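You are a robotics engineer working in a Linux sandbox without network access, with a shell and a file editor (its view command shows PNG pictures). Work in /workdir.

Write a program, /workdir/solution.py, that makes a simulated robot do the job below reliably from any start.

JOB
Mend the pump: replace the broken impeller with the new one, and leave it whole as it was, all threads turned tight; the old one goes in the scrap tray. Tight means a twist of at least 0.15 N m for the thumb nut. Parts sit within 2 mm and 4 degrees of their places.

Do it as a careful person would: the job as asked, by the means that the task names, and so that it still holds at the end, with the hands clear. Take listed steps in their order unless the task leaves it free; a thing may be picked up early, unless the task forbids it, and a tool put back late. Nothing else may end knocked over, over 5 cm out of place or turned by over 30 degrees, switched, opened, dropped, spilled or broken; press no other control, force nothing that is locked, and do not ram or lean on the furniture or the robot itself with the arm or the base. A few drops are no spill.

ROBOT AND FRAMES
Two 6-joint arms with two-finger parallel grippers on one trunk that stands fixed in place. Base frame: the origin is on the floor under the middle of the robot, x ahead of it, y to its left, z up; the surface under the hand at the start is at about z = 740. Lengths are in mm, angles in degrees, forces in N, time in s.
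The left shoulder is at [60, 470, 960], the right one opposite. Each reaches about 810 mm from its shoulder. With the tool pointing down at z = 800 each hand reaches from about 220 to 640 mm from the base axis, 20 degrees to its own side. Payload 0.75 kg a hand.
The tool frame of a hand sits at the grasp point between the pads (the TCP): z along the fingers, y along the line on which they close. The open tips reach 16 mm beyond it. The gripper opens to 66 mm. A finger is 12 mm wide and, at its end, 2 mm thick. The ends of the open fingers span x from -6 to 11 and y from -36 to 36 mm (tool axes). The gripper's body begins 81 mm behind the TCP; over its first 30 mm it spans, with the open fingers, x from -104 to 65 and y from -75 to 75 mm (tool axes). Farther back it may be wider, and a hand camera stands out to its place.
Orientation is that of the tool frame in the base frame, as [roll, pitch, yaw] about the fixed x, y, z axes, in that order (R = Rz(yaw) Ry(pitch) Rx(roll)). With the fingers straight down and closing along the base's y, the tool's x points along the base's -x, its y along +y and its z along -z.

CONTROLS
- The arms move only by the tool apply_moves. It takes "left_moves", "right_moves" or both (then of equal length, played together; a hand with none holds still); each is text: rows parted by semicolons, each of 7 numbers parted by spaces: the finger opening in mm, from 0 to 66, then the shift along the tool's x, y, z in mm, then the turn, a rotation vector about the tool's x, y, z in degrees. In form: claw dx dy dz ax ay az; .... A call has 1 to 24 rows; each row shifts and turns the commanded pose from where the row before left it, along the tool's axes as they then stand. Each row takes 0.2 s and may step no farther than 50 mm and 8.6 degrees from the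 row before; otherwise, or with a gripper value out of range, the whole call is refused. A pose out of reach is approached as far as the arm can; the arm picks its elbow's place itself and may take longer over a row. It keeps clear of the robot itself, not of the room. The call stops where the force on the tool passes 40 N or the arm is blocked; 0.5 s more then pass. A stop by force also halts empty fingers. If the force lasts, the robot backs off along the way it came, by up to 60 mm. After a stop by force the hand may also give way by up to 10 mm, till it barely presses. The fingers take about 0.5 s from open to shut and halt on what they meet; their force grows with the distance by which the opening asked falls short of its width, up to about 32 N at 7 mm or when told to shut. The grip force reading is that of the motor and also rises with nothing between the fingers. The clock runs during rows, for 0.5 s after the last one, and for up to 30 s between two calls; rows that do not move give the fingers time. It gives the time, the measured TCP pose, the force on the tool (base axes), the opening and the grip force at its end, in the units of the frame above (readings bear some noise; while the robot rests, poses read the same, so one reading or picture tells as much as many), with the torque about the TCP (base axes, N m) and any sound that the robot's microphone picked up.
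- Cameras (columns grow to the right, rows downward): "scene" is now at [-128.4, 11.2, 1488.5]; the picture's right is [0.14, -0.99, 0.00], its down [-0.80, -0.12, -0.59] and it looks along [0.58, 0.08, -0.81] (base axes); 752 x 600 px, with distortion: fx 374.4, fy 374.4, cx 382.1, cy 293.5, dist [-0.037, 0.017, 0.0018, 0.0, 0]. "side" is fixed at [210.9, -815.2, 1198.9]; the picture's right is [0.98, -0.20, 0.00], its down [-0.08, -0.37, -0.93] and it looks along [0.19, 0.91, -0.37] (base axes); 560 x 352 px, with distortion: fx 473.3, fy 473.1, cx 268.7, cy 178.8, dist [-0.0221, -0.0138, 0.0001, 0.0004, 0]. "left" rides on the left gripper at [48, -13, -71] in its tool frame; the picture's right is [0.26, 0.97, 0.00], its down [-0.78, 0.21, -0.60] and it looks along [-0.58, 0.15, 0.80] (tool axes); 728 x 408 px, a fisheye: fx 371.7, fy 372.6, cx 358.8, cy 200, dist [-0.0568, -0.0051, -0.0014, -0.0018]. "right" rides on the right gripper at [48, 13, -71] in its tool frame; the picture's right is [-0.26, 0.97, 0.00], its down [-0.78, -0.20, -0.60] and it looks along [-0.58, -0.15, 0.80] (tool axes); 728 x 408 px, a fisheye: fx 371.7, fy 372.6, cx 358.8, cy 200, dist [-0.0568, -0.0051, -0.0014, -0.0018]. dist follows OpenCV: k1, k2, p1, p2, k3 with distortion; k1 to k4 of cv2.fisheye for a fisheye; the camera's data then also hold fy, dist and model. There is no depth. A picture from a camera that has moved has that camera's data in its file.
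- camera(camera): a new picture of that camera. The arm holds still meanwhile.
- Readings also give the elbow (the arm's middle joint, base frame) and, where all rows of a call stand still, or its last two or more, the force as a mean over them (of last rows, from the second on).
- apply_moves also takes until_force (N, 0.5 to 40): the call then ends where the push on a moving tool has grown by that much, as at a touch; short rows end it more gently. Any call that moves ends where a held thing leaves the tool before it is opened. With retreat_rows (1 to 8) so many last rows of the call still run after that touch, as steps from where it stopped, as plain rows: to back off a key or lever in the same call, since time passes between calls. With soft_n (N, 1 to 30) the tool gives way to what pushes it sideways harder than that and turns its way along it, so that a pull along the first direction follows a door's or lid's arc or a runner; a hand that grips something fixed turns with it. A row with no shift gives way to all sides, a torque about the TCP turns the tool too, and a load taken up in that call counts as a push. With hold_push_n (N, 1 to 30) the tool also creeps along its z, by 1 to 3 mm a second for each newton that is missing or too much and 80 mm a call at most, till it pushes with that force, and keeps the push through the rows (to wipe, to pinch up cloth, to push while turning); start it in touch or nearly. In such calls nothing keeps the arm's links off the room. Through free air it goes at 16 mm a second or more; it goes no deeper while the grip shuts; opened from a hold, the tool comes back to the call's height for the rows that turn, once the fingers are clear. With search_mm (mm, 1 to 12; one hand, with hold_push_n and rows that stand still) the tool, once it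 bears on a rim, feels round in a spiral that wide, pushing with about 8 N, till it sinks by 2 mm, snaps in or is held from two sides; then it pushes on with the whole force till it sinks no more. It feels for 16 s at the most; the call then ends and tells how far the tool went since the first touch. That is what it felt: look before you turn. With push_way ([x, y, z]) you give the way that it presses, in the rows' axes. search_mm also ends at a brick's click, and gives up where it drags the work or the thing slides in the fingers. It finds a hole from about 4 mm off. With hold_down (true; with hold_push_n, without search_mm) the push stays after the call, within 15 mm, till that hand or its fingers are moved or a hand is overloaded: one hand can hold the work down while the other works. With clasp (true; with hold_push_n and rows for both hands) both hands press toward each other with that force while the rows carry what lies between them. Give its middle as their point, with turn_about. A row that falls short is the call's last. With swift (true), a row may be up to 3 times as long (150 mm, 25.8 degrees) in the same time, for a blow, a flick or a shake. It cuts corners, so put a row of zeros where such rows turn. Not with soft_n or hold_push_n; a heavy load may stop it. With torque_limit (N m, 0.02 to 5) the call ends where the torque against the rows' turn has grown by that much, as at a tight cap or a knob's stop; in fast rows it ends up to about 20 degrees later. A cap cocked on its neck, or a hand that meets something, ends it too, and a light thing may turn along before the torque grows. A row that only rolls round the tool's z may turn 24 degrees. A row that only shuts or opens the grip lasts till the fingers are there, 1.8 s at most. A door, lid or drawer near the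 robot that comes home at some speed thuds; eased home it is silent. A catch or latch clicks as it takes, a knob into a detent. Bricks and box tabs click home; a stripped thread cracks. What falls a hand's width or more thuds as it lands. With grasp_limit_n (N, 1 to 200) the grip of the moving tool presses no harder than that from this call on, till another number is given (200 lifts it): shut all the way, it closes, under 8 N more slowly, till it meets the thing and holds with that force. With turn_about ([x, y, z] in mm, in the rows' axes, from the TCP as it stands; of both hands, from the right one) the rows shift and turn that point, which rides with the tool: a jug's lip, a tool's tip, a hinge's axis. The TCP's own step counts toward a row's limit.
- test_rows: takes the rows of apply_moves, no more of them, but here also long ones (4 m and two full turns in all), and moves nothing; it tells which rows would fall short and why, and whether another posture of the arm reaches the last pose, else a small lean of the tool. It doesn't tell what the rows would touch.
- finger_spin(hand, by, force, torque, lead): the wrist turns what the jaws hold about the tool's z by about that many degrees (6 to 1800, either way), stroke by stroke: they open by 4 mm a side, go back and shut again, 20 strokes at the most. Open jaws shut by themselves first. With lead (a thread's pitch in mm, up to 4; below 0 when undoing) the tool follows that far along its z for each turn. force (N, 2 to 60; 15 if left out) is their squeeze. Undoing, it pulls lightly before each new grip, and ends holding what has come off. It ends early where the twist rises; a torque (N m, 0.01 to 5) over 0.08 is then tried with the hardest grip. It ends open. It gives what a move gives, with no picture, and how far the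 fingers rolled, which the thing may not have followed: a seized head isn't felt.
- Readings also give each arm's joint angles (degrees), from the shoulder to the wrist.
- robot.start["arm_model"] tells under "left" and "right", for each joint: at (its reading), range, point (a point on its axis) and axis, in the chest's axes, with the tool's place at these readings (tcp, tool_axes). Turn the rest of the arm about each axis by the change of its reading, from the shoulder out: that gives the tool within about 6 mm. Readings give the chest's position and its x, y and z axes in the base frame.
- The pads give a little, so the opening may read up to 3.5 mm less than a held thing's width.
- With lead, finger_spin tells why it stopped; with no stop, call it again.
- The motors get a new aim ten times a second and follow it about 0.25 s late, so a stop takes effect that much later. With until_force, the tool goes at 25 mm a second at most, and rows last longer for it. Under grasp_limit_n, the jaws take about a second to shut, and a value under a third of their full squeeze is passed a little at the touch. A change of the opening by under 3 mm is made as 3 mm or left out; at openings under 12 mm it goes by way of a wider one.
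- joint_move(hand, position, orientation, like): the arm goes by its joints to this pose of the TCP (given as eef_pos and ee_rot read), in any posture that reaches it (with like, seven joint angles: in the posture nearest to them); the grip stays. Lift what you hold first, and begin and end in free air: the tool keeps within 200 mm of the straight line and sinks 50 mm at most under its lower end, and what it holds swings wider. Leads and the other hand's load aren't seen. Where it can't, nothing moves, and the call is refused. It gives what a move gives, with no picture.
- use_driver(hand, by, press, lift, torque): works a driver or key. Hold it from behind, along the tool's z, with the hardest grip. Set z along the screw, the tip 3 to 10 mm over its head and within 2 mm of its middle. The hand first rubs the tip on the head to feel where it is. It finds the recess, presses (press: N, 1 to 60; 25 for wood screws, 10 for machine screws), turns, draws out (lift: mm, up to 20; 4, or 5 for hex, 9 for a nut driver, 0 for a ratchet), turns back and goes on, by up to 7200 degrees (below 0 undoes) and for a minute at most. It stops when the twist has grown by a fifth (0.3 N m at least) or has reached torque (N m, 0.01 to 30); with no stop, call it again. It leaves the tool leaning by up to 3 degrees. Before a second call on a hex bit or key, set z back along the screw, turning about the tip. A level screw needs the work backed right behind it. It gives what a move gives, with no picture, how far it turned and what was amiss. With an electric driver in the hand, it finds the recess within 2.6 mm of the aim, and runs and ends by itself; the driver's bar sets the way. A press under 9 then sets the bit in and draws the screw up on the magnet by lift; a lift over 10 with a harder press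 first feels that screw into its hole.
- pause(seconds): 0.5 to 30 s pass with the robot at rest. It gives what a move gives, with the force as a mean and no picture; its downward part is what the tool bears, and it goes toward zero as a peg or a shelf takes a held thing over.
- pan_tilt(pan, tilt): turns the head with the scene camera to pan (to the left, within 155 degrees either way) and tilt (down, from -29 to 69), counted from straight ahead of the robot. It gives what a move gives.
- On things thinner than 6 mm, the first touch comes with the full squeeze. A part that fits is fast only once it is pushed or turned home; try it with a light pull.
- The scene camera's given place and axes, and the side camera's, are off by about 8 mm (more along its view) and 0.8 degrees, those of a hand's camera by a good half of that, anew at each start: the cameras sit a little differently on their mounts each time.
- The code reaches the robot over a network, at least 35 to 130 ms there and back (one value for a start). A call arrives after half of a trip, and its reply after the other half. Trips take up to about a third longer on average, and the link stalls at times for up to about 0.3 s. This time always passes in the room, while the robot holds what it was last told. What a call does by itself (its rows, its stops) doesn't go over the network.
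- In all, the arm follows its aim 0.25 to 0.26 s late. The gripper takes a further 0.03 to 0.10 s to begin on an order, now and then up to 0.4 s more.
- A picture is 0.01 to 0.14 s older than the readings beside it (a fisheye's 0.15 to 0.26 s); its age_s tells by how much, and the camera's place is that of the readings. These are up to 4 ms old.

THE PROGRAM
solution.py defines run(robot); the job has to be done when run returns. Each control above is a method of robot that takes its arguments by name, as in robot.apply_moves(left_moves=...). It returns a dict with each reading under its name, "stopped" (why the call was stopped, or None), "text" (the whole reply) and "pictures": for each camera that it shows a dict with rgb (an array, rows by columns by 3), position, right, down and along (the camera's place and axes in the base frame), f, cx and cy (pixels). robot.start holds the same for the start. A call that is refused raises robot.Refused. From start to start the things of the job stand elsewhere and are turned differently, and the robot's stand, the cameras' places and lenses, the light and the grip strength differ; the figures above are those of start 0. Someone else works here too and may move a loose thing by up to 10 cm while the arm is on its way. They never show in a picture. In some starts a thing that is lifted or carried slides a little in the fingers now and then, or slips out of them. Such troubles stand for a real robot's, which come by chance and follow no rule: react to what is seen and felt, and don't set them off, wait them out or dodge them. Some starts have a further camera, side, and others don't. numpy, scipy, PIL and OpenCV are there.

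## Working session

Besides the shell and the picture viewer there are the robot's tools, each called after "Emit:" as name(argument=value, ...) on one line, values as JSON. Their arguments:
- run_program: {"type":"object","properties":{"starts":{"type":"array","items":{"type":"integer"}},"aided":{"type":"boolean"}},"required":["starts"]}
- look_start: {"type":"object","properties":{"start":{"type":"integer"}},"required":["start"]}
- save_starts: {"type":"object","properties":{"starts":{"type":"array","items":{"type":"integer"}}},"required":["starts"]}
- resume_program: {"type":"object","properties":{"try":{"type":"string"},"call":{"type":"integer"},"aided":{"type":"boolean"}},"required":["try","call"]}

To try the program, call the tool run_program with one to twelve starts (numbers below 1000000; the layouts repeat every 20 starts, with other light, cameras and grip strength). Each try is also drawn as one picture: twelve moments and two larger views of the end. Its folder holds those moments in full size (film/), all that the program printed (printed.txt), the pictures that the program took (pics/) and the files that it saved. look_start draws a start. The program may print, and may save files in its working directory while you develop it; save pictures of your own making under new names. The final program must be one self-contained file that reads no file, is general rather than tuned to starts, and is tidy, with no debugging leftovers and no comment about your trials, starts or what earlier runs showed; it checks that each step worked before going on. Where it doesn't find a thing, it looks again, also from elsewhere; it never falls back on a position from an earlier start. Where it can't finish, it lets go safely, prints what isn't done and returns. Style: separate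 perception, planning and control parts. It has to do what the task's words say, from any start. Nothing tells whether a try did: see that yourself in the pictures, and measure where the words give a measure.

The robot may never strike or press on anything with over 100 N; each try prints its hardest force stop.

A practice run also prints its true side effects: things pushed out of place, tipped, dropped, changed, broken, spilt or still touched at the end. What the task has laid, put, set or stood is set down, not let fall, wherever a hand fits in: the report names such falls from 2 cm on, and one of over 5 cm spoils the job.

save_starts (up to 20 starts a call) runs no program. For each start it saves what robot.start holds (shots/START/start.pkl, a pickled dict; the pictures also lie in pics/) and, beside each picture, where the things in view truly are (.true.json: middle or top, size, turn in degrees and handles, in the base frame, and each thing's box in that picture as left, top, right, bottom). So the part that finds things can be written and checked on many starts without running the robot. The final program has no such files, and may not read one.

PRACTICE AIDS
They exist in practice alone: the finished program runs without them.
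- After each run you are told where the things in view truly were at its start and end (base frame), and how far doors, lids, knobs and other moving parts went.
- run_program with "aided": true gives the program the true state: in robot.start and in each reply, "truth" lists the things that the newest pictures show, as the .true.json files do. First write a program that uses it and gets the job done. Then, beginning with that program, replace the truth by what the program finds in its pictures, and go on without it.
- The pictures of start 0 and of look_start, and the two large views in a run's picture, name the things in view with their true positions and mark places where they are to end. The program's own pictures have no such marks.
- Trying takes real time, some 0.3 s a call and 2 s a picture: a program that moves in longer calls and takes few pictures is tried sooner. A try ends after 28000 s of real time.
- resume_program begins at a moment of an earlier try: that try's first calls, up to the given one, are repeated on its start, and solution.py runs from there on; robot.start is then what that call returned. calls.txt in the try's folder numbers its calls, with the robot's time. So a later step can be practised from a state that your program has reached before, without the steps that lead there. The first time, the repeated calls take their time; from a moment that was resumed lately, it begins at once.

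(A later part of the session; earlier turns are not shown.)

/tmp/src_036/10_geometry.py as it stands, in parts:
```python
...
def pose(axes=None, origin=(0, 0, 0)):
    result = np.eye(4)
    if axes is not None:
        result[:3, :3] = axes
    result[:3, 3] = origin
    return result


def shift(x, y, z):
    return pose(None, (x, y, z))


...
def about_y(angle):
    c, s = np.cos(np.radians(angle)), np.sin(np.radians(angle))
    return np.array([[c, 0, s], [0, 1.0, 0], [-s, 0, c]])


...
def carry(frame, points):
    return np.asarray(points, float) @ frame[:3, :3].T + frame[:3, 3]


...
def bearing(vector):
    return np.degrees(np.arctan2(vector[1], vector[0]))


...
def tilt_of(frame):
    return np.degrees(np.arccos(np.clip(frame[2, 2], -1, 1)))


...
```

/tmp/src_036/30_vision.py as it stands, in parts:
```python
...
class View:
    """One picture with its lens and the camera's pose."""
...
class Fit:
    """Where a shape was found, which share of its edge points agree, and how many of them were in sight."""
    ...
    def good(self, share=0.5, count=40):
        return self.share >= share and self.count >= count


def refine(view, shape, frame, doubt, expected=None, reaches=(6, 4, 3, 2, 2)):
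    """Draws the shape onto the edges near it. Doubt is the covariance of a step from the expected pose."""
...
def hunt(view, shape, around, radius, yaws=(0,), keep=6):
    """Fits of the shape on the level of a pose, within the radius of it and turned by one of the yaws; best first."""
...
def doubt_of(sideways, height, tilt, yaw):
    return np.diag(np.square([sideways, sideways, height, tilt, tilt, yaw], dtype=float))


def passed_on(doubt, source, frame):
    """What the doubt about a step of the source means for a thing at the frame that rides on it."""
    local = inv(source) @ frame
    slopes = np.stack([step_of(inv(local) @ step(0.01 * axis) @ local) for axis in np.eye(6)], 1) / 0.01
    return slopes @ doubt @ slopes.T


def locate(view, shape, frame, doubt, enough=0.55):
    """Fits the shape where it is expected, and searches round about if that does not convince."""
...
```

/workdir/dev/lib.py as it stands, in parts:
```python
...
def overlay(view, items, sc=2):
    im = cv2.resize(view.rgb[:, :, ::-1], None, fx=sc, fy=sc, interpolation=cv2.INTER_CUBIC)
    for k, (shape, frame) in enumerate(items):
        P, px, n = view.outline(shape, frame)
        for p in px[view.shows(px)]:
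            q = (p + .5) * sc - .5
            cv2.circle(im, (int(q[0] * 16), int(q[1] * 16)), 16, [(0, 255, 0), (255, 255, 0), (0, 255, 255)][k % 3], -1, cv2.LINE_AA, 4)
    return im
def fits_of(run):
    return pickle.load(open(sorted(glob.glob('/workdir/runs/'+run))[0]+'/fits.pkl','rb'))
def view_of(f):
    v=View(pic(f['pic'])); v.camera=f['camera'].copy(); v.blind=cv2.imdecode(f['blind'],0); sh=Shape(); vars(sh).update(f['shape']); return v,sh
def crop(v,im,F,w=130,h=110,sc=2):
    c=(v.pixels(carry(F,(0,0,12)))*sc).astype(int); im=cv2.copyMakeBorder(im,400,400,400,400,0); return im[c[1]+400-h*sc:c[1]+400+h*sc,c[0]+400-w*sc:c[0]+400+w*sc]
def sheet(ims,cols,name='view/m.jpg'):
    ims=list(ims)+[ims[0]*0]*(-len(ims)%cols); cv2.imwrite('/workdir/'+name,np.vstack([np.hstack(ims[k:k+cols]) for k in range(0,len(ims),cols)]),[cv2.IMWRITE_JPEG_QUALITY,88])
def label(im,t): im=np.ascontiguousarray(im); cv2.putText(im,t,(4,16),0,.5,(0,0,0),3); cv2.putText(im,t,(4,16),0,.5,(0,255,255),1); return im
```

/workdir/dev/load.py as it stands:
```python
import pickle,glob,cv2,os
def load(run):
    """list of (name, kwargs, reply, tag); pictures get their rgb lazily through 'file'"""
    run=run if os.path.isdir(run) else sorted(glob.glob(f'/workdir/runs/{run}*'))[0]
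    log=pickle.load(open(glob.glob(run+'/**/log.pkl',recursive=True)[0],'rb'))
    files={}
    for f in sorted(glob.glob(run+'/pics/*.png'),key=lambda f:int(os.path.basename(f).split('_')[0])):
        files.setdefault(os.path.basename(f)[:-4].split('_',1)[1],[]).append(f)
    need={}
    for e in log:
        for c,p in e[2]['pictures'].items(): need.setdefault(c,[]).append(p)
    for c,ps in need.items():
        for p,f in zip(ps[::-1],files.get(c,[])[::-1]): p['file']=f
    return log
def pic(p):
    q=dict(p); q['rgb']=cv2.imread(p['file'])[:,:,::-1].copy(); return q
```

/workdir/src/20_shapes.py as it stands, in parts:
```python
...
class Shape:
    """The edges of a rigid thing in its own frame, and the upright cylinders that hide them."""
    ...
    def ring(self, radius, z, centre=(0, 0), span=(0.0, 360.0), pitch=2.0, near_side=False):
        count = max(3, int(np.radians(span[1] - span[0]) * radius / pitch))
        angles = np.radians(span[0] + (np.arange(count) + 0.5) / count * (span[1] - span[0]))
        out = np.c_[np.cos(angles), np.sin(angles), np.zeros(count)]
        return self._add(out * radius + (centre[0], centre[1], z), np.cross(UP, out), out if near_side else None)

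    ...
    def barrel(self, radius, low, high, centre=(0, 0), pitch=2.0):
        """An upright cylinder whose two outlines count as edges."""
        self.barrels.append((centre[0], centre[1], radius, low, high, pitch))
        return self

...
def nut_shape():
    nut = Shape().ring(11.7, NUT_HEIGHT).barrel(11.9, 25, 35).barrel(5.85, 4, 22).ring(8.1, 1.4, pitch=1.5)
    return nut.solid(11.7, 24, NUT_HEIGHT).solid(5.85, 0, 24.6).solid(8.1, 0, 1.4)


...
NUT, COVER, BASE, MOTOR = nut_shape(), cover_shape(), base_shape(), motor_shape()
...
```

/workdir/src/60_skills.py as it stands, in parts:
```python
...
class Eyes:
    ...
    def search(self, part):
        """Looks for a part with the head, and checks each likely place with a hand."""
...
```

```bash
cd /workdir; python3 - <<'E'
import sys; sys.path.insert(0,'dev')
from lib import *
sheet([cv2.imread(f'runs/040_start21/pics/{k}_left.png') for k in (775,781,797,818)],2)
E
```

```text
(no output)
```

```bash
cd /workdir; for s in 30 35 38; do echo "== $s"; grep -n -B7 -A3 "recover" runs/040_start$s/dev.txt | cut -c1-170 | head -60; done
```

```text
== 30
537-1196 1508   dock cover lean 6
538-1200 1514    see_held> 0.83/173 d [ 0.  0. -0.  0. -0.  0.] (451.1 37.4 866.8 y-97.1 t0.3) true [465, 29, 894] y-97 t0
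539-1200 1514    sight_both> [-1.6 -0.9 33.8  0.3  0.   0.2]
540-1227 1548    settle> n9 [-0.   1.1 -1.7] reach 579
541-1229 1549    see_held> 0.85/173 d [ 0.  -0.  -0.1 -0.1  0.  -0. ] (451.3 37.8 831.0 y-97.3 t0.4) true [466, 28, 858] y-97 t1
542-1229 1549    see_pump> 0.97/32 d [-0.8 -0.3 -0.2 -0.   0.1  0. ] (451.5 36.5 739.8 y-97.3 t0.1) true [454, 31, 784] y-97 t0
543-1229 1549    sight_both> [-1.4 -0.4 -1.9 -0.4  0.1 -0. ]
544:1259 1586  recover ***** the left hand does not get to its place
545-1263 1591   grip> p [ 330.8 -400.  1018.6] F [ 0.3 -0.7  0.1] tw -0.03 gap 39.9
546-1263 1591  mount ===== cover
547-1263 1591   dock cover lean 6
--
771-1751 2245   settle> n1 [-0.3 -0.2  0.2] reach 540
772-1752 2245   plan_sweep> [-33.7  71.3]
773-1755 2250   try_twist> 0.26 p [430.9  92.1 843.8] F [-5.5  4.4  0.6] tw -0.35 gap 22.2
774-1758 2256   try_twist> 0.34 p [431.   91.8 842.6] F [-3.2  2.9  0.5] tw -0.43 gap 22.3
775-1761 2260   try_twist> 0.40 p [431.2  92.  842.3] F [-5.8  3.1  0.5] tw -0.51 gap 22.2
776-1765 2264   see_pump> 0.71/274 d [-0.3 -0.2  0.6  0.  -0.  -0.4] (449.9 43.0 740.6 y-93.8 t0.1) true [456, 38, 784] y-93 t0
777-1765 2264   sight_mounted> thumb nut [-0.1 -0.4  2.2  0.  -0.  -0. ] true [436, 87, 831] y44 t0
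778:1765 2264  recover ***** the thumb nut is not down tight
779-1767 2267   grip> p [432.5  92.9 867. ] F [ 1.8 -0.9 -3.1] tw -0.01 gap 43.2
780-1770 2271   grip> p [ 330.8 -399.2 1018.6] F [-0.4 -0.5 -0.3] tw 0.02 gap 49.9
781-1770 2271  mount ===== thumb nut
== 35
== 38
314- 698  892   search new impeller
315- 705  900    see_standing> 0.78/288 d [-4.7  0.   0.7  0.3 -0.  77.4] (445.0 347.7 746.7 y18.5 t0.3) true [457, 346, 757] y-71 t0
316- 705  900   take new impeller left h18 l0 c0.7
317- 709  907    settle> n1 [0.9 0.3 1.2] reach 407
318- 711  908    see_standing> 0.87/284 d [-0.4 -0.6 -0.7  0.1 -0.2  0.1] (444.8 347.0 746.0 y18.6 t0.2) true [457, 346, 757] y-71 t0
319- 720  918    settle> n3 [-0.  -0.1  0.2] reach 406
320- 722  920    grip> p [446.8 346.6 755.6] F [ 2.  -2.1  0.3] tw -0.02 gap 0.0
321: 722  920  recover ***** the fingers did not close on the new impeller
322- 724  923   grip> p [446.5 347.9 755.5] F [-1.8  1.2  0.5] tw 0.01 gap 29.9
323- 727  926   grip> p [ 329.2 -400.3 1017.7] F [ 0.4  0.6 -1.5] tw -0.07 gap 39.7
324- 727  926  mount ===== new impeller
--
336- 760  968    see_held> 0.70/259 d [-0.2  0.7 -5.2  0.5 -0.1 -0.4] (377.3 70.7 858.0 y38.1 t0.4) true [388, 69, 867] y-52 t0
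337- 760  968    see_pump> 0.96/111 d [ 0.2 -0.1 -0.4  0.1 -0.   0.1] (375.6 68.1 739.6 y-103.8 t0.1) true [386, 67, 784] y-104 t0
338- 760  968    sight_both> [ -2.9   1.2  29.4   0.5   0.2 141.8]
339- 766  975    settle> n2 [-0.   0.4 -1.1] reach 520
340- 768  976    see_held> 0.75/259 d [ 0.1 -0.4 -0.5 -0.3  0.1 -0.1] (375.5 68.7 826.0 y37.9 t0.4) true [386, 67, 835] y-52 t0
341- 768  976    see_pump> 0.93/142 d [ 0.2 -0.2 -0.5  0.  -0.1 -0.1] (375.4 68.1 739.5 y-103.9 t0.1) true [386, 67, 784] y-104 t0
342- 768  976    sight_both> [ -0.5  -0.1  -2.6   0.2  -0.4 141.8]
343: 768  976  recover ***** the new impeller has slid in the fingers
344- 772  982   grip> p [ 329.4 -400.7 1018.7] F [ 1.5  0.4 -1. ] tw 0.02 gap 49.9
345- 772  982  mount ===== new impeller
346- 772  982   set_down new impeller (270.0 114.0 740.0 y0.0 t0.0)
```

View /workdir/view/m.jpg

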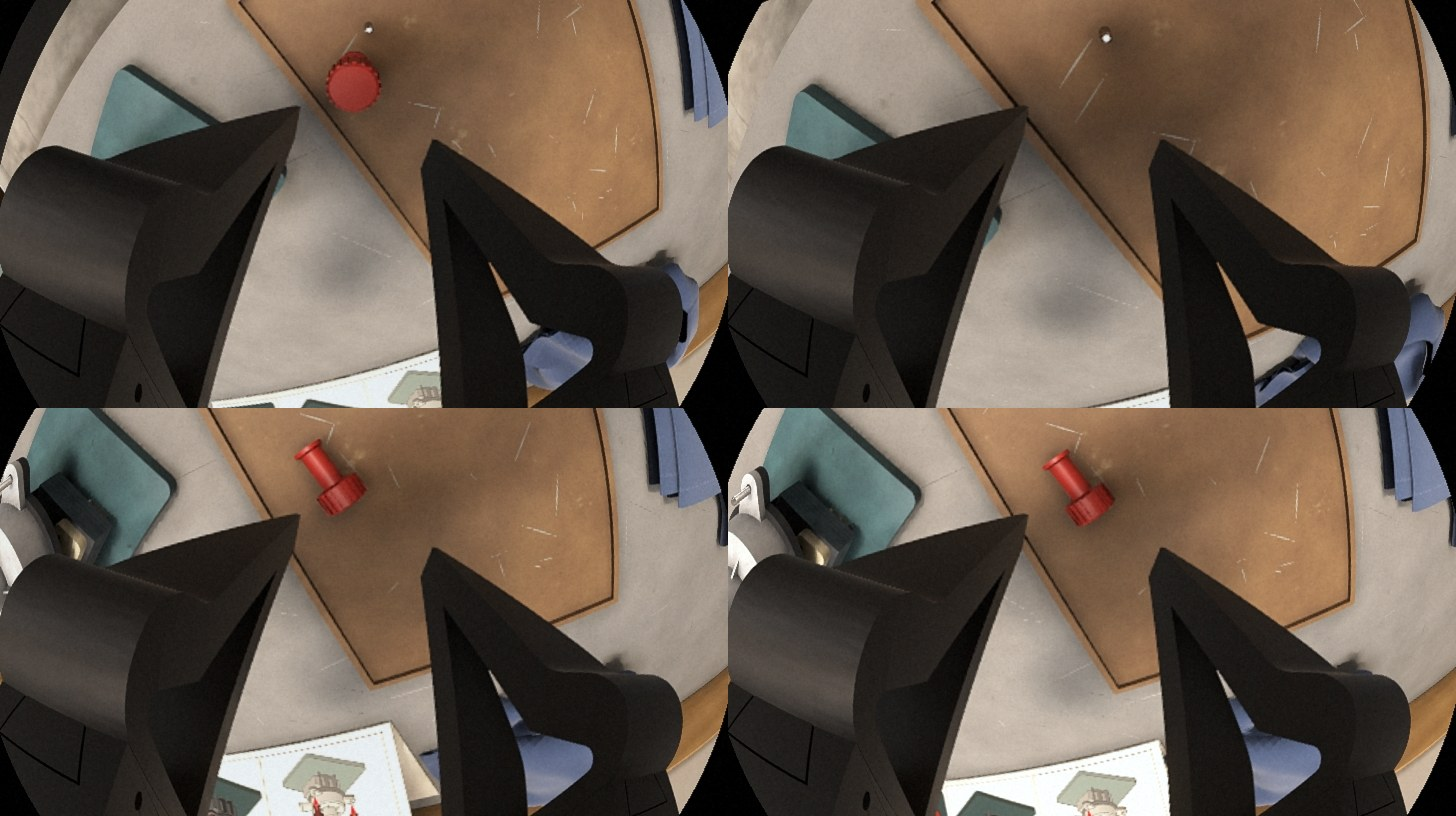

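```bash
cd /workdir; for s in 30 35; do echo "== $s"; python3 - $s <<'E'
import sys,re
last=None; prev=[]
for l in open(f'runs/040_start{sys.argv[1]}/dev.txt'):
    if '=====' in l: print(l[:60].rstrip())
    m=re.search(r'see_pump>.*true \[(.*?), (.*?), .*?\] y(\S+)',l)
    if m:
        cur=tuple(map(float,m.groups()))
        if last and (abs(cur[0]-last[0])+abs(cur[1]-last[1])>2.5 or abs(cur[2]-last[2])>1.5): print('  MOVED',last,cur,l[:12]); print(''.join('      '+p[:150].rstrip()+'\n' for p in prev[-6:]),end='')
        last=cur
    prev.append(l)
E
done; sed -n 322,335p runs/040_start38/dev.txt | cut -c1-170
```

```text
== 30
  42   52  remove ===== thumb nut
 545  680  remove ===== thumb nut
 750  947  remove ===== thumb nut
1033 1308  remove ===== cover
1071 1355  scrap =====
1114 1411  mount ===== new impeller
1178 1486  mount ===== cover
1263 1591  mount ===== cover
1351 1686  mount ===== thumb nut
  MOVED (455.0, 36.0, -94.0) (456.0, 38.0, -93.0) 1625 2066   
      1608 2038   stroke> 65 undone 106 p [503.1  37.5 842.1] F [ 2.1 -2.8  0.5] tw -0.25 gap 22.9
      1610 2042   stroke> 65 undone 43 p [502.5  38.4 841. ] F [-4.3  3.9  0.1] tw -0.37 gap 22.8
      1612 2046   stroke> 65 undone -21 p [503.2  38.6 840.8] F [ 6.4 -8.   1.9] tw -0.35 gap 22.8
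      1615 2051   try_twist> 0.52 p [503.   39.2 841.1] F [ 1.2 -3.8  1. ] tw -0.62 gap 22.3
      1618 2056   try_twist> 0.49 p [503.   39.2 840.9] F [ 1.7 -2.6  1.2] tw -0.57 gap 22.3
      1621 2062   try_twist> 0.41 p [503.4  39.8 841.4] F [-1.  -0.7  0.9] tw -0.51 gap 22.3
1625 2066  mount ===== thumb nut
1770 2271  mount ===== thumb nut
1826 2354  mount ===== thumb nut
== 35
  42   51  remove ===== thumb nut
 110  171  remove ===== thumb nut
 242  364  remove ===== thumb nut
 499  699  remove ===== cover
 532  739  scrap =====
 611  837  mount ===== new impeller
 675  910  mount ===== cover
 762 1004  mount ===== thumb nut
1026 1369  mount ===== thumb nut
1185 1590  mount ===== thumb nut
 724  923   grip> p [446.5 347.9 755.5] F [-1.8  1.2  0.5] tw 0.01 gap 29.9
 727  926   grip> p [ 329.2 -400.3 1017.7] F [ 0.4  0.6 -1.5] tw -0.07 gap 39.7
 727  926  mount ===== new impeller
 730  930   see_standing> 0.21/273 d [  6.8 -31.9   0.2   0.1   0.1  53.9] (461.5 318.9 746.2 y72.5 t0.2) true [494, 304, 757] y-65 t0
 730  930   search new impeller
 738  940    see_standing> 0.86/290 d [-1.5  3.8  0.3 -0.  -0.1  6.5] (482.4 304.7 746.3 y25.1 t0.1) true [494, 304, 757] y-65 t0
 738  940   take new impeller left h295 l0 c0.9
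 742  948    settle> n1 [-0.2 -0.6 -0.2] reach 457
 744  949    see_standing> 0.83/284 d [ 0.1  0.3 -0.2  0.1 -0.  -0.1] (482.4 305.0 746.1 y25.0 t0.1) true [494, 304, 757] y-65 t0
 750  955    settle> n2 [0.3 0.1 0. ] reach 456
 752  958    grip> p [483.1 303.7 755.9] F [-3.7  1.4  0.6] tw -0.06 gap 44.7
 756  962    see_held> 0.75/252 d [ 0.2 -0.1  0.7  0.2  0.3  0. ] (482.9 305.3 791.4 y24.8 t0.3) true [494, 304, 802] y-65 t0
 756  962   take> True p [483.5 304.1 800.6] F [ 1.9 -0.8 -5. ] tw -0.05 gap 44.7
 756  962   dock new impeller lean 0
```

```bash
cd /workdir; grep -h -o "heard: .*" runs/038_*/dev.txt runs/040_*/dev.txt | sort | uniq -c; grep -n "thud" runs/038_*/dev.txt runs/040_*/dev.txt | cut -c1-100; cat dev/e16.py | sed -n 1,200p | grep -n "def e_drop" -A48
```

```text
     24 heard: pop
     23 heard: snap
      1 heard: thud
runs/040_start21/dev.txt:336: 724  942    !! None heard: thud
21:def e_drop(j,seed):
22-    b=j.bench; rnd=np.random.default_rng(seed)
23-    def drop(part,where):
24-        arm=part.arm
25-        if where=='pump': arm.move(within_reach(arm,hand_at(b,part,shift(*rnd.normal(0,1.5,2),rnd.uniform(3,40))@b.pump@part.hover))) if apart(arm.tool,b.pump)<70 else j.travel(arm,hand_at(b,part,shift(*rnd.normal(0,1.5,2),rnd.uniform(3,40))@b.pump@part.hover)); arm.grip(part.opening)
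26-        else:
27-            spot=plan_spot(b,part,[arm],lean_of(part))[0]; j.travel(arm,hand_at(b,part,raised(spot,110 if where=='high' else 35)))
28-            v=arm.aim[:3,:3].T@polar(rnd.uniform(0,12),rnd.uniform(0,360)); arm.play([(0,*v,0,0,0),(part.opening,*v,0,0,0),(part.opening,*v,0,0,0)],may_stop=True); arm.wanted=arm.joints
29-        last=arm.tool@part.held; part.arm=None; part.frame=standing(last,740); arm.grip(66); j.robot.pause(seconds=2)
30-        arm.move(within_reach(arm,raised(arm.tool,40))); next(j.scenes()); calls=[len(j.robot.log)-1]
31-        c=[t for t in _T.robot.truth if t['name']==(part.name if part is not b.cover else 'pump cover') and not any(norm(np.array(t['centre'])[:2]-b.place_of(o)[:2,3])<(5 if o.mounted else 12) and abs(t['centre'][2]-b.place_of(o)[2,3]-18)<(8 if o.mounted else 20) for o in b.nuts if o is not part and part in b.nuts)]
32-        say('##DROP',part.name,where,_f(last),[(t['centre'],t['yaw'],t.get('tilt')) for t in c]); cams=[]
33-        if c:
34-            p=np.array(c[0]['centre']); arm=min(j.arms,key=lambda a:norm(p-a.shoulder)); part.frame=shift(p[0],p[1],740)
35-            for depth,swing in ((150,0),(100,45),(100,-45)):
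36-                j.travel(arm,viewpoint(arm,p,depth,swing)); v=arm.look(); cams.append((len(j.robot.log)-1,v.camera,cv2.imencode('.png',v.blind)[1]))
37-            D.append(dict(name=part.name,where=where,last=last,true=c[0],scene=calls[0],slip=j.slip,cams=cams,pump=b.pump,board=b.board,tray=b.tray,parts=[(o.name,o.mounted,o.frame) for o in b.parts],index=b.parts.index(part))); _pk.dump(D,open('drops.pkl','wb'))
38-    D=[]; W=list(rnd.permutation(['high','low','pump']))
39-    def grab(part):
40-        if part in b.nuts: j.unscrew(part,THREAD+60)
41-        j.survey(); j.take(part,plan_removal(b,j.arms,part)[0] if part is not b.old else j.handiest(part))
42-    for part,w in ((b.nuts[1],'high'),(b.nuts[2],'low'),(b.nuts[0],'pump'),(b.cover,('high','low','pump')[seed%3]),(b.old,W[1]),(b.new,W[2])):
43-        try:
44-            if part is b.new: j.fetch(part,b.pump@part.hover)
45-            elif part is b.old and W[0]=='cover': continue
46-            else: grab(part)
47-            drop(part,w)
48-            if part is b.cover and w=='pump': W[0]='cover'; W[2]='high'
49-        except (Trouble,j.robot.Refused) as t: say('TROUBLE',t); j.recover(None)
50-def _run(robot):
51-    j=Job(robot); j.prepare(); x,y=j.bench.pump[:2,3]
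52-    if x<338 and y<8 and bearing(j.bench.pump[:,0])>-105 and x>322: e_tight(j)
53-    else: e_drop(j,int(abs(x*7+y*3)))
```

```bash
cd /workdir; python3 - <<'E'
import sys; sys.path.insert(0,'dev')
from lib import *
for s in (1,9,12,18,19,6):
    D=pickle.load(open(f'runs/039_start{s}/drops.pkl','rb'))
    for k,d in enumerate(D):
        t=d['true']
        print(s,k,d['name'][:6],d['where'],d['last'][:3,3].round(),t and (t['centre'],t['yaw'],t.get('tilt')), 'pump',d['pump'][:2,3].round(),len(d['cams']))
E
```

```text
1 0 thumb  high [423.  98. 840.] ([485.0, 59.0, 758.0], 39.0, 180) pump [313.   5.] 3
1 1 thumb  low [424. -96. 769.] ([428.0, -92.0, 758.0], 113.0, 0) pump [313.   5.] 3
1 2 thumb  pump [364.  24. 834.] ([364.0, 24.0, 836.0], -59.0, 0) pump [313.   6.] 3
1 3 cover high [404. 205. 859.] ([421.0, 229.0, 773.0], 1.0, 0) pump [313.   7.] 3
1 4 broken low [407.  90. 770.] ([407.0, 91.0, 751.0], -58.0, 0) pump [313.   6.] 3
1 5 new im high [499. 265. 855.] ([507.0, 297.0, 757.0], -110.0, 0) pump [313.   6.] 3
9 0 thumb  high [ 356. -228.  847.] ([437.0, -80.0, 831.0], -98.0, 0) pump [380. -74.] 3
9 1 thumb  low [ 438. -238.  770.] ([437.0, -80.0, 831.0], -98.0, 0) pump [381. -75.] 3
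9 2 thumb  pump [433. -82. 858.] ([437.0, -80.0, 836.0], -152.0, 0) pump [381. -74.] 3
9 3 cover high [ 335. -384.  847.] ([344.0, -371.0, 767.0], 0.0, 0) pump [381. -74.] 3
9 4 broken high [ 501. -172.  837.] ([493.0, -144.0, 751.0], -111.0, 0) pump [382. -74.] 3
9 5 new im low [429.  67. 775.] ([425.0, 66.0, 757.0], -139.0, 0) pump [382. -74.] 3
12 0 thumb  high [ 258. -150.  847.] ([465.0, -101.0, 831.0], -98.0, 0) pump [412. -98.] 3
12 1 thumb  low [ 281. -174.  775.] ([465.0, -101.0, 831.0], -98.0, 0) pump [412. -98.] 3
12 2 thumb  pump [ 463. -105.  858.] ([465.0, -101.0, 836.0], -64.0, 0) pump [412. -97.] 3
12 3 cover pump [ 407. -101.  854.] ([420.0, -101.0, 855.0], -98.0, 0) pump [413. -98.] 3
12 4 new im low [286. -43. 773.] ([302.0, -47.0, 751.0], 60.0, 0) pump [413. -98.] 3
18 0 thumb  high [347. 217. 855.] ([436.0, 54.0, 831.0], -104.0, 0) pump [375.  68.] 3
18 1 thumb  low [487. 166. 760.] ([436.0, 54.0, 831.0], -104.0, 0) pump [375.  68.] 3
18 2 thumb  pump [424.  60. 848.] ([480.0, 148.0, 758.0], 119.0, 180) pump [374.  68.] 3
18 3 cover pump [373.  72. 844.] ([397.0, 62.0, 835.0], -104.0, 0) pump [374.  68.] 3
18 4 new im low [287. 145. 772.] ([295.0, 136.0, 751.0], -148.0, 0) pump [374.  68.] 3
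19 0 thumb  high [346. 175. 850.] ([355.0, 169.0, 764.0], -20.0, 0) pump [326.  20.] 3
19 1 thumb  low [471. -62. 769.] ([452.0, -68.0, 758.0], 132.0, 0) pump [327.  20.] 3
19 2 thumb  pump [374.  40. 836.] ([379.0, 38.0, 836.0], -46.0, 0) pump [327.  20.] 3
19 3 cover pump [326.  24. 838.] ([348.0, 23.0, 845.0], -69.0, 12) pump [327.  21.] 3
19 4 new im pump [324.  21. 860.] ([348.0, 125.0, 752.0], -30.0, 152) pump [327.  21.] 3
6 0 thumb  high [420. 199. 851.] ([401.0, 212.0, 764.0], 130.0, 0) pump [371.  68.] 3
6 1 thumb  low [499. 168. 760.] ([501.0, 144.0, 758.0], 108.0, 0) pump [371.  67.] 3
6 2 thumb  pump [422.  87. 854.] ([485.0, 156.0, 751.0], -53.0, 81) pump [371.  68.] 3
6 3 cover low [447. 310. 779.] ([447.0, 316.0, 773.0], -43.0, 0) pump [371.  68.] 3
6 4 broken high [484. 229. 850.] ([514.0, 232.0, 757.0], -47.0, 0) pump [371.  68.] 3
6 5 new im pump [376.  70. 861.] ([382.0, 71.0, 829.0], 43.0, 35) pump [371.  68.] 3
```

```bash
cd /workdir; cat > /tmp/r1.py <<'E'
import sys,time; sys.path.insert(0,'/workdir/dev')
from lib import *
def dview(L,c):
    k,cam,bl=c; p=list(L[k][2]['pictures'].values())[0]; v=View(pic(p)); v.camera=cam.copy(); v.blind=cv2.imdecode(bl,0); return v
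FN=nut_shape().ring(11.9,24.6).ring(2.6,0,pitch=1).ring(8.1,0,pitch=1.5)
RESTS=[np.eye(4),pose(about_y(81),(-22,0,8)),pose(about_y(180),(0,0,36))]
cases=[]
for s,ks in ((1,(0,1)),(18,(2,)),(19,(0,1)),(6,(0,1,2))):
    D=pickle.load(open(f'/workdir/runs/039_start{s}/drops.pkl','rb')); L=load(f'039_start{s}')
    for k in ks:
        d=D[k]; t=d['true']
        for c in d['cams']:
            lev=746 if t['centre'][2] in (764,757) else 740
            cases.append((f'{s}.{k} t{t["tilt"]}',dview(L,c),np.array([t['centre'][0]-5,t['centre'][1],lev])))
ims=[]
for name,v,p in cases:
    out=[]; t0=time.time()
    for shape in (NUT,FN):
      fits=[]
      for r,rest in enumerate(RESTS):
        yaws=range(0,360,15) if r==1 else (0,)
        best=Fit(np.eye(4))
        for g in hunt(v,shape,shift(*p)@rest,30,yaws,4)[:2]:
            lvl=pose(None,carry(g.frame,(0,0,20)))
            doubt=passed_on(doubt_of(3,1.5,1,6 if r==1 else .01),lvl,g.frame)+doubt_of(.1,.1,.1,.01)
            f=locate(v,shape,g.frame,doubt,.65)
            if f.share*f.good(0,25)>best.share: best=f
        fits.append(best)
      out.append(' '.join('%.2f/%d'%(f.share,f.count) for f in fits))
    b=max(fits,key=lambda f:f.share)
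    print(name,' | '.join(out),'%.0f'%tilt_of(b.frame),'%.1fs'%(time.time()-t0))
    ims.append(label(crop(v,overlay(v,[(FN,b.frame)]),shift(*p),60,50),name))
sheet(ims,6)
E
python3 /tmp/r1.py
```

```text
1.0 t180 0.44/62 0.34/73 0.87/61 | 0.41/99 0.42/143 0.88/136 179 4.5s
1.0 t180 0.40/63 0.31/67 0.94/62 | 0.42/102 0.36/143 0.87/137 179 4.4s
1.0 t180 0.35/63 0.35/88 0.81/62 | 0.40/102 0.37/127 0.68/140 179 4.9s
1.1 t0 0.92/60 0.51/67 0.46/59 | 0.94/95 0.52/143 0.39/135 1 4.7s
1.1 t0 0.95/59 0.41/73 0.47/57 | 0.90/92 0.47/143 0.42/136 1 5.2s
1.1 t0 0.97/60 0.36/73 0.39/59 | 0.91/95 0.41/143 0.28/135 1 5.2s
18.2 t180 0.63/57 0.59/73 0.79/57 | 0.58/86 0.51/141 0.80/133 179 4.5s
18.2 t180 0.57/54 0.55/73 0.91/55 | 0.60/82 0.57/144 0.84/131 180 4.3s
18.2 t180 0.41/46 0.49/86 0.86/57 | 0.39/90 0.40/139 0.73/133 180 4.9s
19.0 t0 0.93/61 0.55/73 0.46/56 | 0.90/96 0.50/142 0.41/135 1 4.6s
19.0 t0 0.92/59 0.56/89 0.42/60 | 0.83/92 0.48/143 0.32/134 1 4.9s
19.0 t0 0.84/61 0.41/73 0.46/61 | 0.77/95 0.46/143 0.40/138 1 4.7s
19.1 t0 0.98/61 0.43/69 0.39/61 | 0.97/96 0.45/142 0.33/135 1 4.3s
19.1 t0 0.95/61 0.43/67 0.36/61 | 0.89/95 0.44/143 0.38/138 1 4.7s
19.1 t0 0.93/61 0.37/73 0.39/59 | 0.90/96 0.48/142 0.31/135 1 4.8s
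6.0 t0 0.93/61 0.36/67 0.47/62 | 0.88/98 0.53/142 0.38/138 1 4.2s
6.0 t0 0.92/61 0.41/64 0.33/60 | 0.91/96 0.48/143 0.31/136 0 4.5s
6.0 t0 0.87/60 0.44/73 0.43/60 | 0.82/95 0.49/142 0.39/137 1 4.8s
6.1 t0 0.98/61 0.40/73 0.31/61 | 0.96/97 0.50/142 0.30/138 1 4.7s
6.1 t0 0.93/60 0.35/72 0.45/60 | 0.88/94 0.42/142 0.32/136 1 5.1s
6.1 t0 0.97/60 0.32/73 0.47/60 | 0.88/96 0.38/143 0.31/137 1 5.0s
6.2 t81 0.89/64 0.52/67 0.52/61 | 0.87/104 0.44/117 0.37/135 1 4.4s
6.2 t81 0.86/64 0.51/67 0.41/58 | 0.77/102 0.41/124 0.37/132 0 4.9s
6.2 t81 0.92/64 0.40/89 0.47/59 | 0.83/103 0.43/143 0.50/135 1 5.4s
```

View /workdir/view/m.jpg

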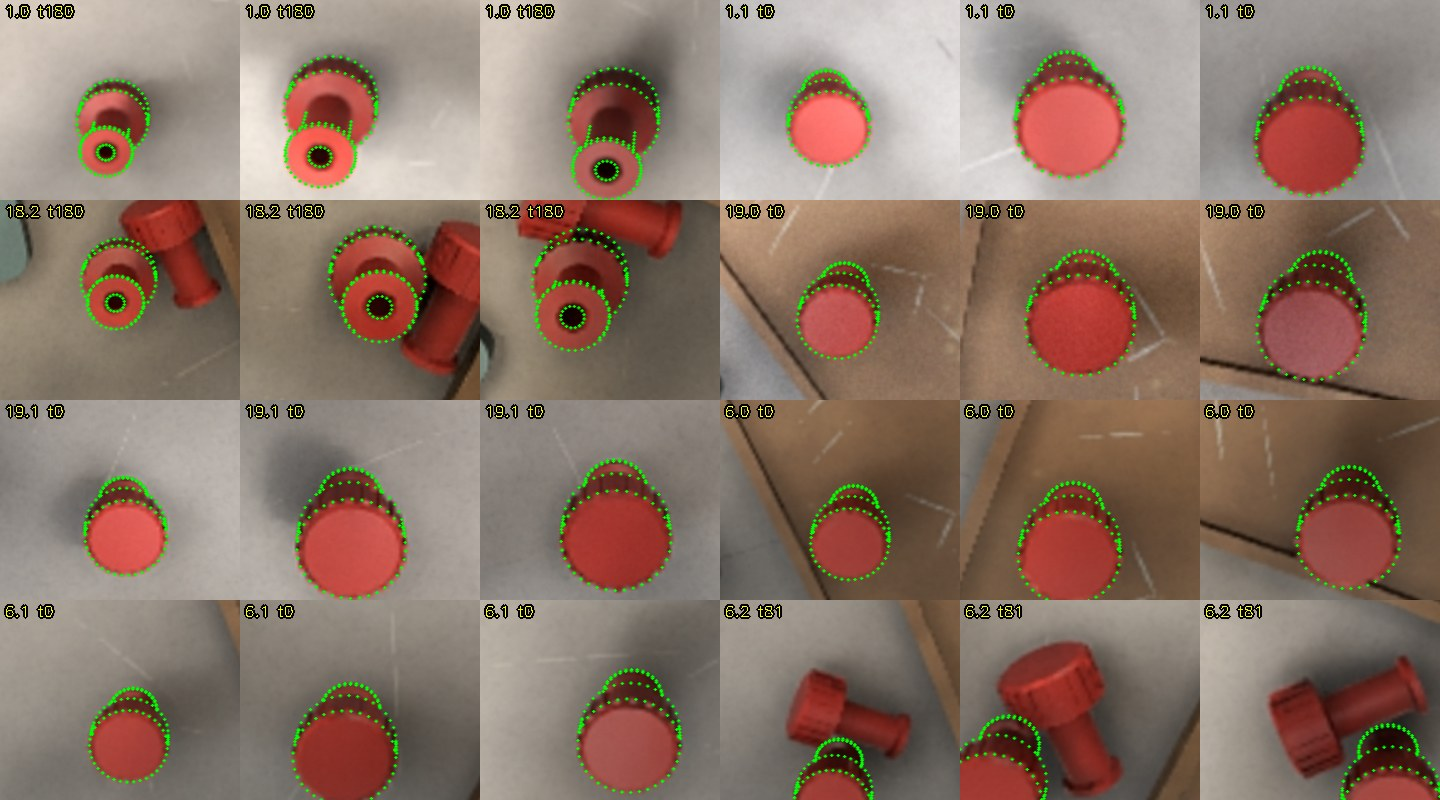

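```bash
cd /workdir; cat dev/replay.py; timeout 550 python3 dev/replay.py 040_start21 | tail -2; python3 - <<'E'
import sys; sys.path.insert(0,'dev')
from lib import *
F=fits_of('040_start21'); print(len(F),F[-1].keys()); print([(k,f['call'],f['tag']) for k,f in enumerate(F) if f['tag']=='standing'][-26:])
E
```

```text
"""python3 dev/replay.py RUN [upto]: re-runs the run's own program on its logged replies; caches every fit with its view in RUN/fits.pkl"""
import sys,pickle,glob,os,cv2,io,contextlib
d=sorted(glob.glob('/workdir/runs/'+sys.argv[1]))[0]; upto=int(sys.argv[2]) if len(sys.argv)>2 else 10**9
G={}; exec(open(d+'/solution.py').read(),G); sys.path.insert(0,'/workdir/dev'); from load import load; log=load(d)
class Done(BaseException): pass
class Replay:
    class Refused(Exception): pass
    def __init__(s): s.i=0; s.start=s.full(0)
    def full(s,i):
        r=dict(log[i][2]); r['pictures']={c:dict(p) for c,p in r['pictures'].items()}
        for c,p in r['pictures'].items():
            p['rgb']=cv2.imread(p['file'])[:,:,::-1].copy(); s.last=p
        return r
    def __getattr__(s,name):
        def g(**kw):
            s.i+=1
            if s.i>=min(len(log),upto): raise Done()
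            if log[s.i][0]!=name: print('DIVERGED at',s.i,name,log[s.i][0],file=sys.stderr); raise Done()
            if 'refused' in log[s.i][2]: raise s.Refused(log[s.i][2]['refused'])
            return s.full(s.i)
        return g
R=Replay(); fits=[]
def hook(tag,view,shape,expected,fit):
    p={k:v for k,v in R.last.items() if k!='rgb'}
    fits.append(dict(call=R.i,tag=tag,pic=p,camera=view.camera.copy(),blind=cv2.imencode('.png',view.blind)[1],shape=dict(vars(shape)),expected=expected.copy(),frame=fit.frame.copy(),share=fit.share,count=fit.count,truth=log[R.i][2].get('truth',[]),
        arms={a.side:dict(tool=a.tool,mount=a.mount,gap=a.gap) for a in jobs[0].arms}))
jobs=[]; init=G['Eyes'].__init__
def init2(s,r): init(s,r); jobs.append(s)
G['Eyes'].__init__=init2; G['_T'].hook=hook
try:
    with contextlib.redirect_stdout(io.StringIO()): G['run'](R,'/tmp/replay_%s.txt'%os.path.basename(d),False)
except Done: pass
pickle.dump(fits,open(d+'/fits.pkl','wb')); print(os.path.basename(d),R.i,len(fits))
040_start21 924 121
121 dict_keys(['call', 'tag', 'pic', 'camera', 'blind', 'shape', 'expected', 'frame', 'share', 'count', 'truth', 'arms'])
[(79, 585, 'standing'), (80, 591, 'standing'), (97, 722, 'standing'), (98, 728, 'standing'), (99, 736, 'standing'), (100, 744, 'standing'), (101, 749, 'standing'), (102, 755, 'standing'), (103, 765, 'standing'), (104, 770, 'standing'), (105, 776, 'standing'), (106, 786, 'standing'), (107, 791, 'standing'), (108, 797, 'standing'), (109, 807, 'standing'), (110, 812, 'standing'), (111, 818, 'standing'), (112, 830, 'standing'), (113, 838, 'standing'), (114, 843, 'standing'), (115, 850, 'standing'), (116, 869, 'standing'), (117, 878, 'standing'), (118, 883, 'standing'), (119, 897, 'standing'), (120, 908, 'standing')]
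```

```bash
cd /workdir; cat > /tmp/r2.py <<'E'
import sys,time; sys.path.insert(0,'/workdir/dev')
from lib import *
def dview(L,c):
    k,cam,bl=c; p=list(L[k][2]['pictures'].values())[0]; v=View(pic(p)); v.camera=cam.copy(); v.blind=cv2.imdecode(bl,0); return v
FN=nut_shape().ring(11.9,24.6).ring(2.6,0,pitch=1).ring(8.1,0,pitch=1.5)
LY=pose(about_y(81),(-22,0,8))
cases=[]
D=pickle.load(open(f'/workdir/runs/039_start6/drops.pkl','rb')); L=load(f'039_start6')
for c in D[2]['cams']: cases.append(('6.2',dview(L,c),np.array([476,156,740])))
D=pickle.load(open(f'/workdir/runs/039_start18/drops.pkl','rb')); L=load(f'039_start18')
for c in D[2]['cams']: cases.append(('18',dview(L,c),np.array([482,168,740])))
F=fits_of('040_start21')
for k in (100,103,106,109,113): cases.append(('21',view_of(F[k])[0],np.array([388,182,746])))
ims=[]
for name,v,p in cases:
    t0=time.time(); out=[]
    for shape in (NUT,FN):
        G=hunt(v,shape,shift(*p)@LY,30,range(0,360,15),6); fits=[]
        for g in G[:3]:
            lvl=pose(None,carry(g.frame,(0,0,20)))
            doubt=passed_on(doubt_of(3,1.5,1,6),lvl,g.frame)+doubt_of(.1,.1,.1,.01)
            fits.append(locate(v,shape,g.frame,doubt,.65))
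        b=max(fits,key=lambda f:f.share); out.append(' '.join('%.2f'%g.share for g in G[:3])+' -> %.2f/%d'%(b.share,b.count))
    print(name,out,carry(b.frame,(0,0,20)),'%.0f'%tilt_of(b.frame),'%.1fs'%(time.time()-t0))
    ims.append(label(crop(v,overlay(v,[(FN,b.frame)],3),shift(*p),60,50,3),name))
sheet(ims,4)
E
python3 /tmp/r2.py
```

```text
6.2 ['0.54 0.47 0.45 -> 0.55/77', '0.46 0.42 0.41 -> 0.49/117'] [489.99 155.14 750.92] 81 2.7s
6.2 ['0.40 0.36 0.34 -> 0.48/67', '0.41 0.41 0.31 -> 0.42/139'] [491.89 160.18 751.25] 81 3.2s
6.2 ['0.46 0.42 0.40 -> 0.46/89', '0.42 0.40 0.36 -> 0.57/143'] [457.45 171.48 750.88] 81 3.3s
18 ['0.85 0.53 0.45 -> 0.87/87', '0.83 0.47 0.44 -> 0.84/128'] [464.5  170.39 748.66] 81 2.3s
18 ['0.79 0.52 0.51 -> 0.86/87', '0.61 0.51 0.44 -> 0.75/127'] [464.34 170.41 749.3 ] 80 2.7s
18 ['0.78 0.62 0.47 -> 0.82/89', '0.67 0.56 0.52 -> 0.68/129'] [464.05 170.15 749.98] 81 2.6s
21 ['0.67 0.55 0.36 -> 0.73/73', '0.51 0.48 0.40 -> 0.62/113'] [388.65 178.37 755.69] 81 2.8s
21 ['0.56 0.51 0.40 -> 0.84/73', '0.52 0.52 0.44 -> 0.67/141'] [388.51 178.07 755.42] 81 2.4s
21 ['0.51 0.47 0.45 -> 0.82/73', '0.51 0.48 0.41 -> 0.59/122'] [388.28 178.39 756.69] 81 3.1s
21 ['0.53 0.48 0.37 -> 0.89/73', '0.59 0.47 0.45 -> 0.66/120'] [387.09 178.49 757.53] 81 2.6s
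21 ['0.55 0.44 0.40 -> 0.75/73', '0.46 0.44 0.42 -> 0.58/114'] [387.55 178.32 756.94] 81 3.9s
```

View /workdir/view/m.jpg

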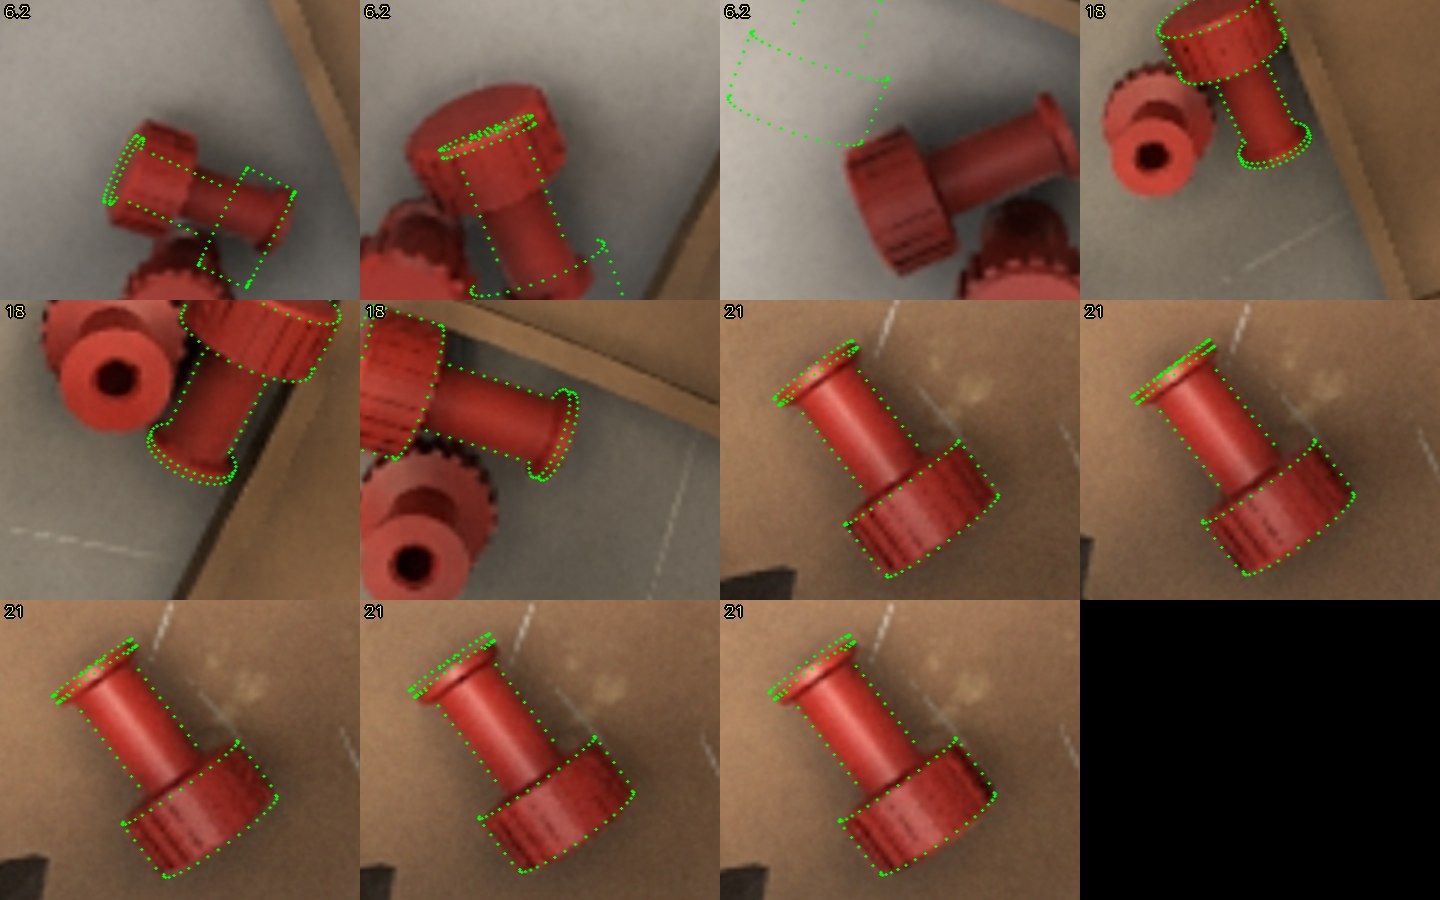

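```bash
cd /workdir; cat > /tmp/r3.py <<'E'
exec(open('/tmp/r2.py').read().split('ims=[]')[0])
def mk(zk,zf,rf):
    n=Shape().ring(11.7,36,pitch=2.5).ring(11.9,zk,pitch=2.5).barrel(11.9,zk+1,35,pitch=1.5).barrel(5.85,4,22,pitch=1.2).ring(rf,zf,pitch=3)
    n.solids=NUT.solids; return n
import itertools
good=[]
for name,v,p in cases:
    t0=time.time(); shape=mk(24.6,1.4,8.1)
    G=hunt(v,shape,shift(*p)@LY,30,range(0,360,6),10); fits=[]
    for g in G[:3]:
        lvl=pose(None,carry(g.frame,(0,0,20)))
        doubt=passed_on(doubt_of(3,1.5,1,6),lvl,g.frame)+doubt_of(.1,.1,.1,.01)
        fits.append(locate(v,shape,g.frame,doubt,.65))
    b=max(fits,key=lambda f:f.share); print(name,' '.join('%.2f'%g.share for g in G[:3])+' -> %.2f/%d'%(b.share,b.count),carry(b.frame,(0,0,20)),'%.0f'%bearing(b.frame[:,2]),'%.1fs'%(time.time()-t0)); good.append((v,b.frame))
for zk,zf,rf in itertools.product((23.6,24.1,24.6,25.1),(0.6,1.4,2.2),(8.1,)):
    sh=mk(zk,zf,rf); print(zk,zf,rf,'%.3f'%np.mean([refine(v,sh,F,passed_on(doubt_of(3,1.5,1,6),pose(None,carry(F,(0,0,20))),F)+doubt_of(.1,.1,.1,.01)).share for v,F in good]))
E
python3 /tmp/r3.py
```

```text
6.2 0.51 0.48 0.46 -> 0.48/100 [489.02 158.3  751.29] 54 2.1s
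6.2 0.47 0.46 0.44 -> 0.48/85 [490.7  158.93 751.53] 42 2.9s
6.2 0.45 0.41 0.37 -> 0.51/99 [487.47 155.69 750.61] 37 2.6s
18 0.86 0.61 0.51 -> 0.89/98 [464.35 170.48 750.38] -179 1.4s
18 0.68 0.49 0.41 -> 0.84/98 [464.3  169.89 751.47] -178 1.8s
18 0.70 0.53 0.53 -> 0.72/100 [464.3  170.45 751.66] -179 1.8s
21 0.74 0.53 0.46 -> 0.76/87 [387.65 178.59 757.29] 10 1.5s
21 0.70 0.60 0.55 -> 0.83/87 [386.94 178.39 757.71] 10 1.4s
21 0.80 0.62 0.56 -> 0.83/87 [387.01 178.41 757.45] 10 1.5s
21 0.70 0.60 0.48 -> 0.84/87 [387.26 178.38 756.88] 10 1.8s
21 0.62 0.59 0.51 -> 0.79/87 [387.35 178.3  756.79] 10 1.8s
23.6 0.6 8.1 0.658
23.6 1.4 8.1 0.639
23.6 2.2 8.1 0.637
24.1 0.6 8.1 0.703
24.1 1.4 8.1 0.651
24.1 2.2 8.1 0.674
24.6 0.6 8.1 0.738
24.6 1.4 8.1 0.712
24.6 2.2 8.1 0.697
25.1 0.6 8.1 0.700
25.1 1.4 8.1 0.712
25.1 2.2 8.1 0.654
```

```bash
cd /workdir; cat > /tmp/r4.py <<'E'
exec(open('/tmp/r3.py').read().split('import itertools')[0])
shape=mk(24.6,0.6,8.1); ims=[]
for name,v,p in cases[:3]:
    for yaws in (range(190,250,6),):
        G=hunt(v,shape,shift(*p)@LY,30,yaws,10); print(['%.2f'%g.share for g in G],carry(G[0].frame,(0,0,20)),bearing(G[0].frame[:,2]))
        ims.append(crop(v,overlay(v,[(shape,G[0].frame)],3),shift(*p),70,60,3))
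sheet(ims,3)
E
python3 /tmp/r4.py
```

```text
['0.24', '0.22', '0.21', '0.20', '0.19', '0.18', '0.17', '0.17', '0.16', '0.15'] [438.16 128.49 750.95] -151.9823429917315
['0.31', '0.21', '0.21', '0.19', '0.17', '0.17', '0.16', '0.15', '0.15', '0.14'] [433.1  182.93 751.03] -170.07264752768594
['0.26', '0.25', '0.25', '0.23', '0.20', '0.18', '0.17', '0.17', '0.15', '0.14'] [466.54 142.23 750.84] -134.0431399961741
```

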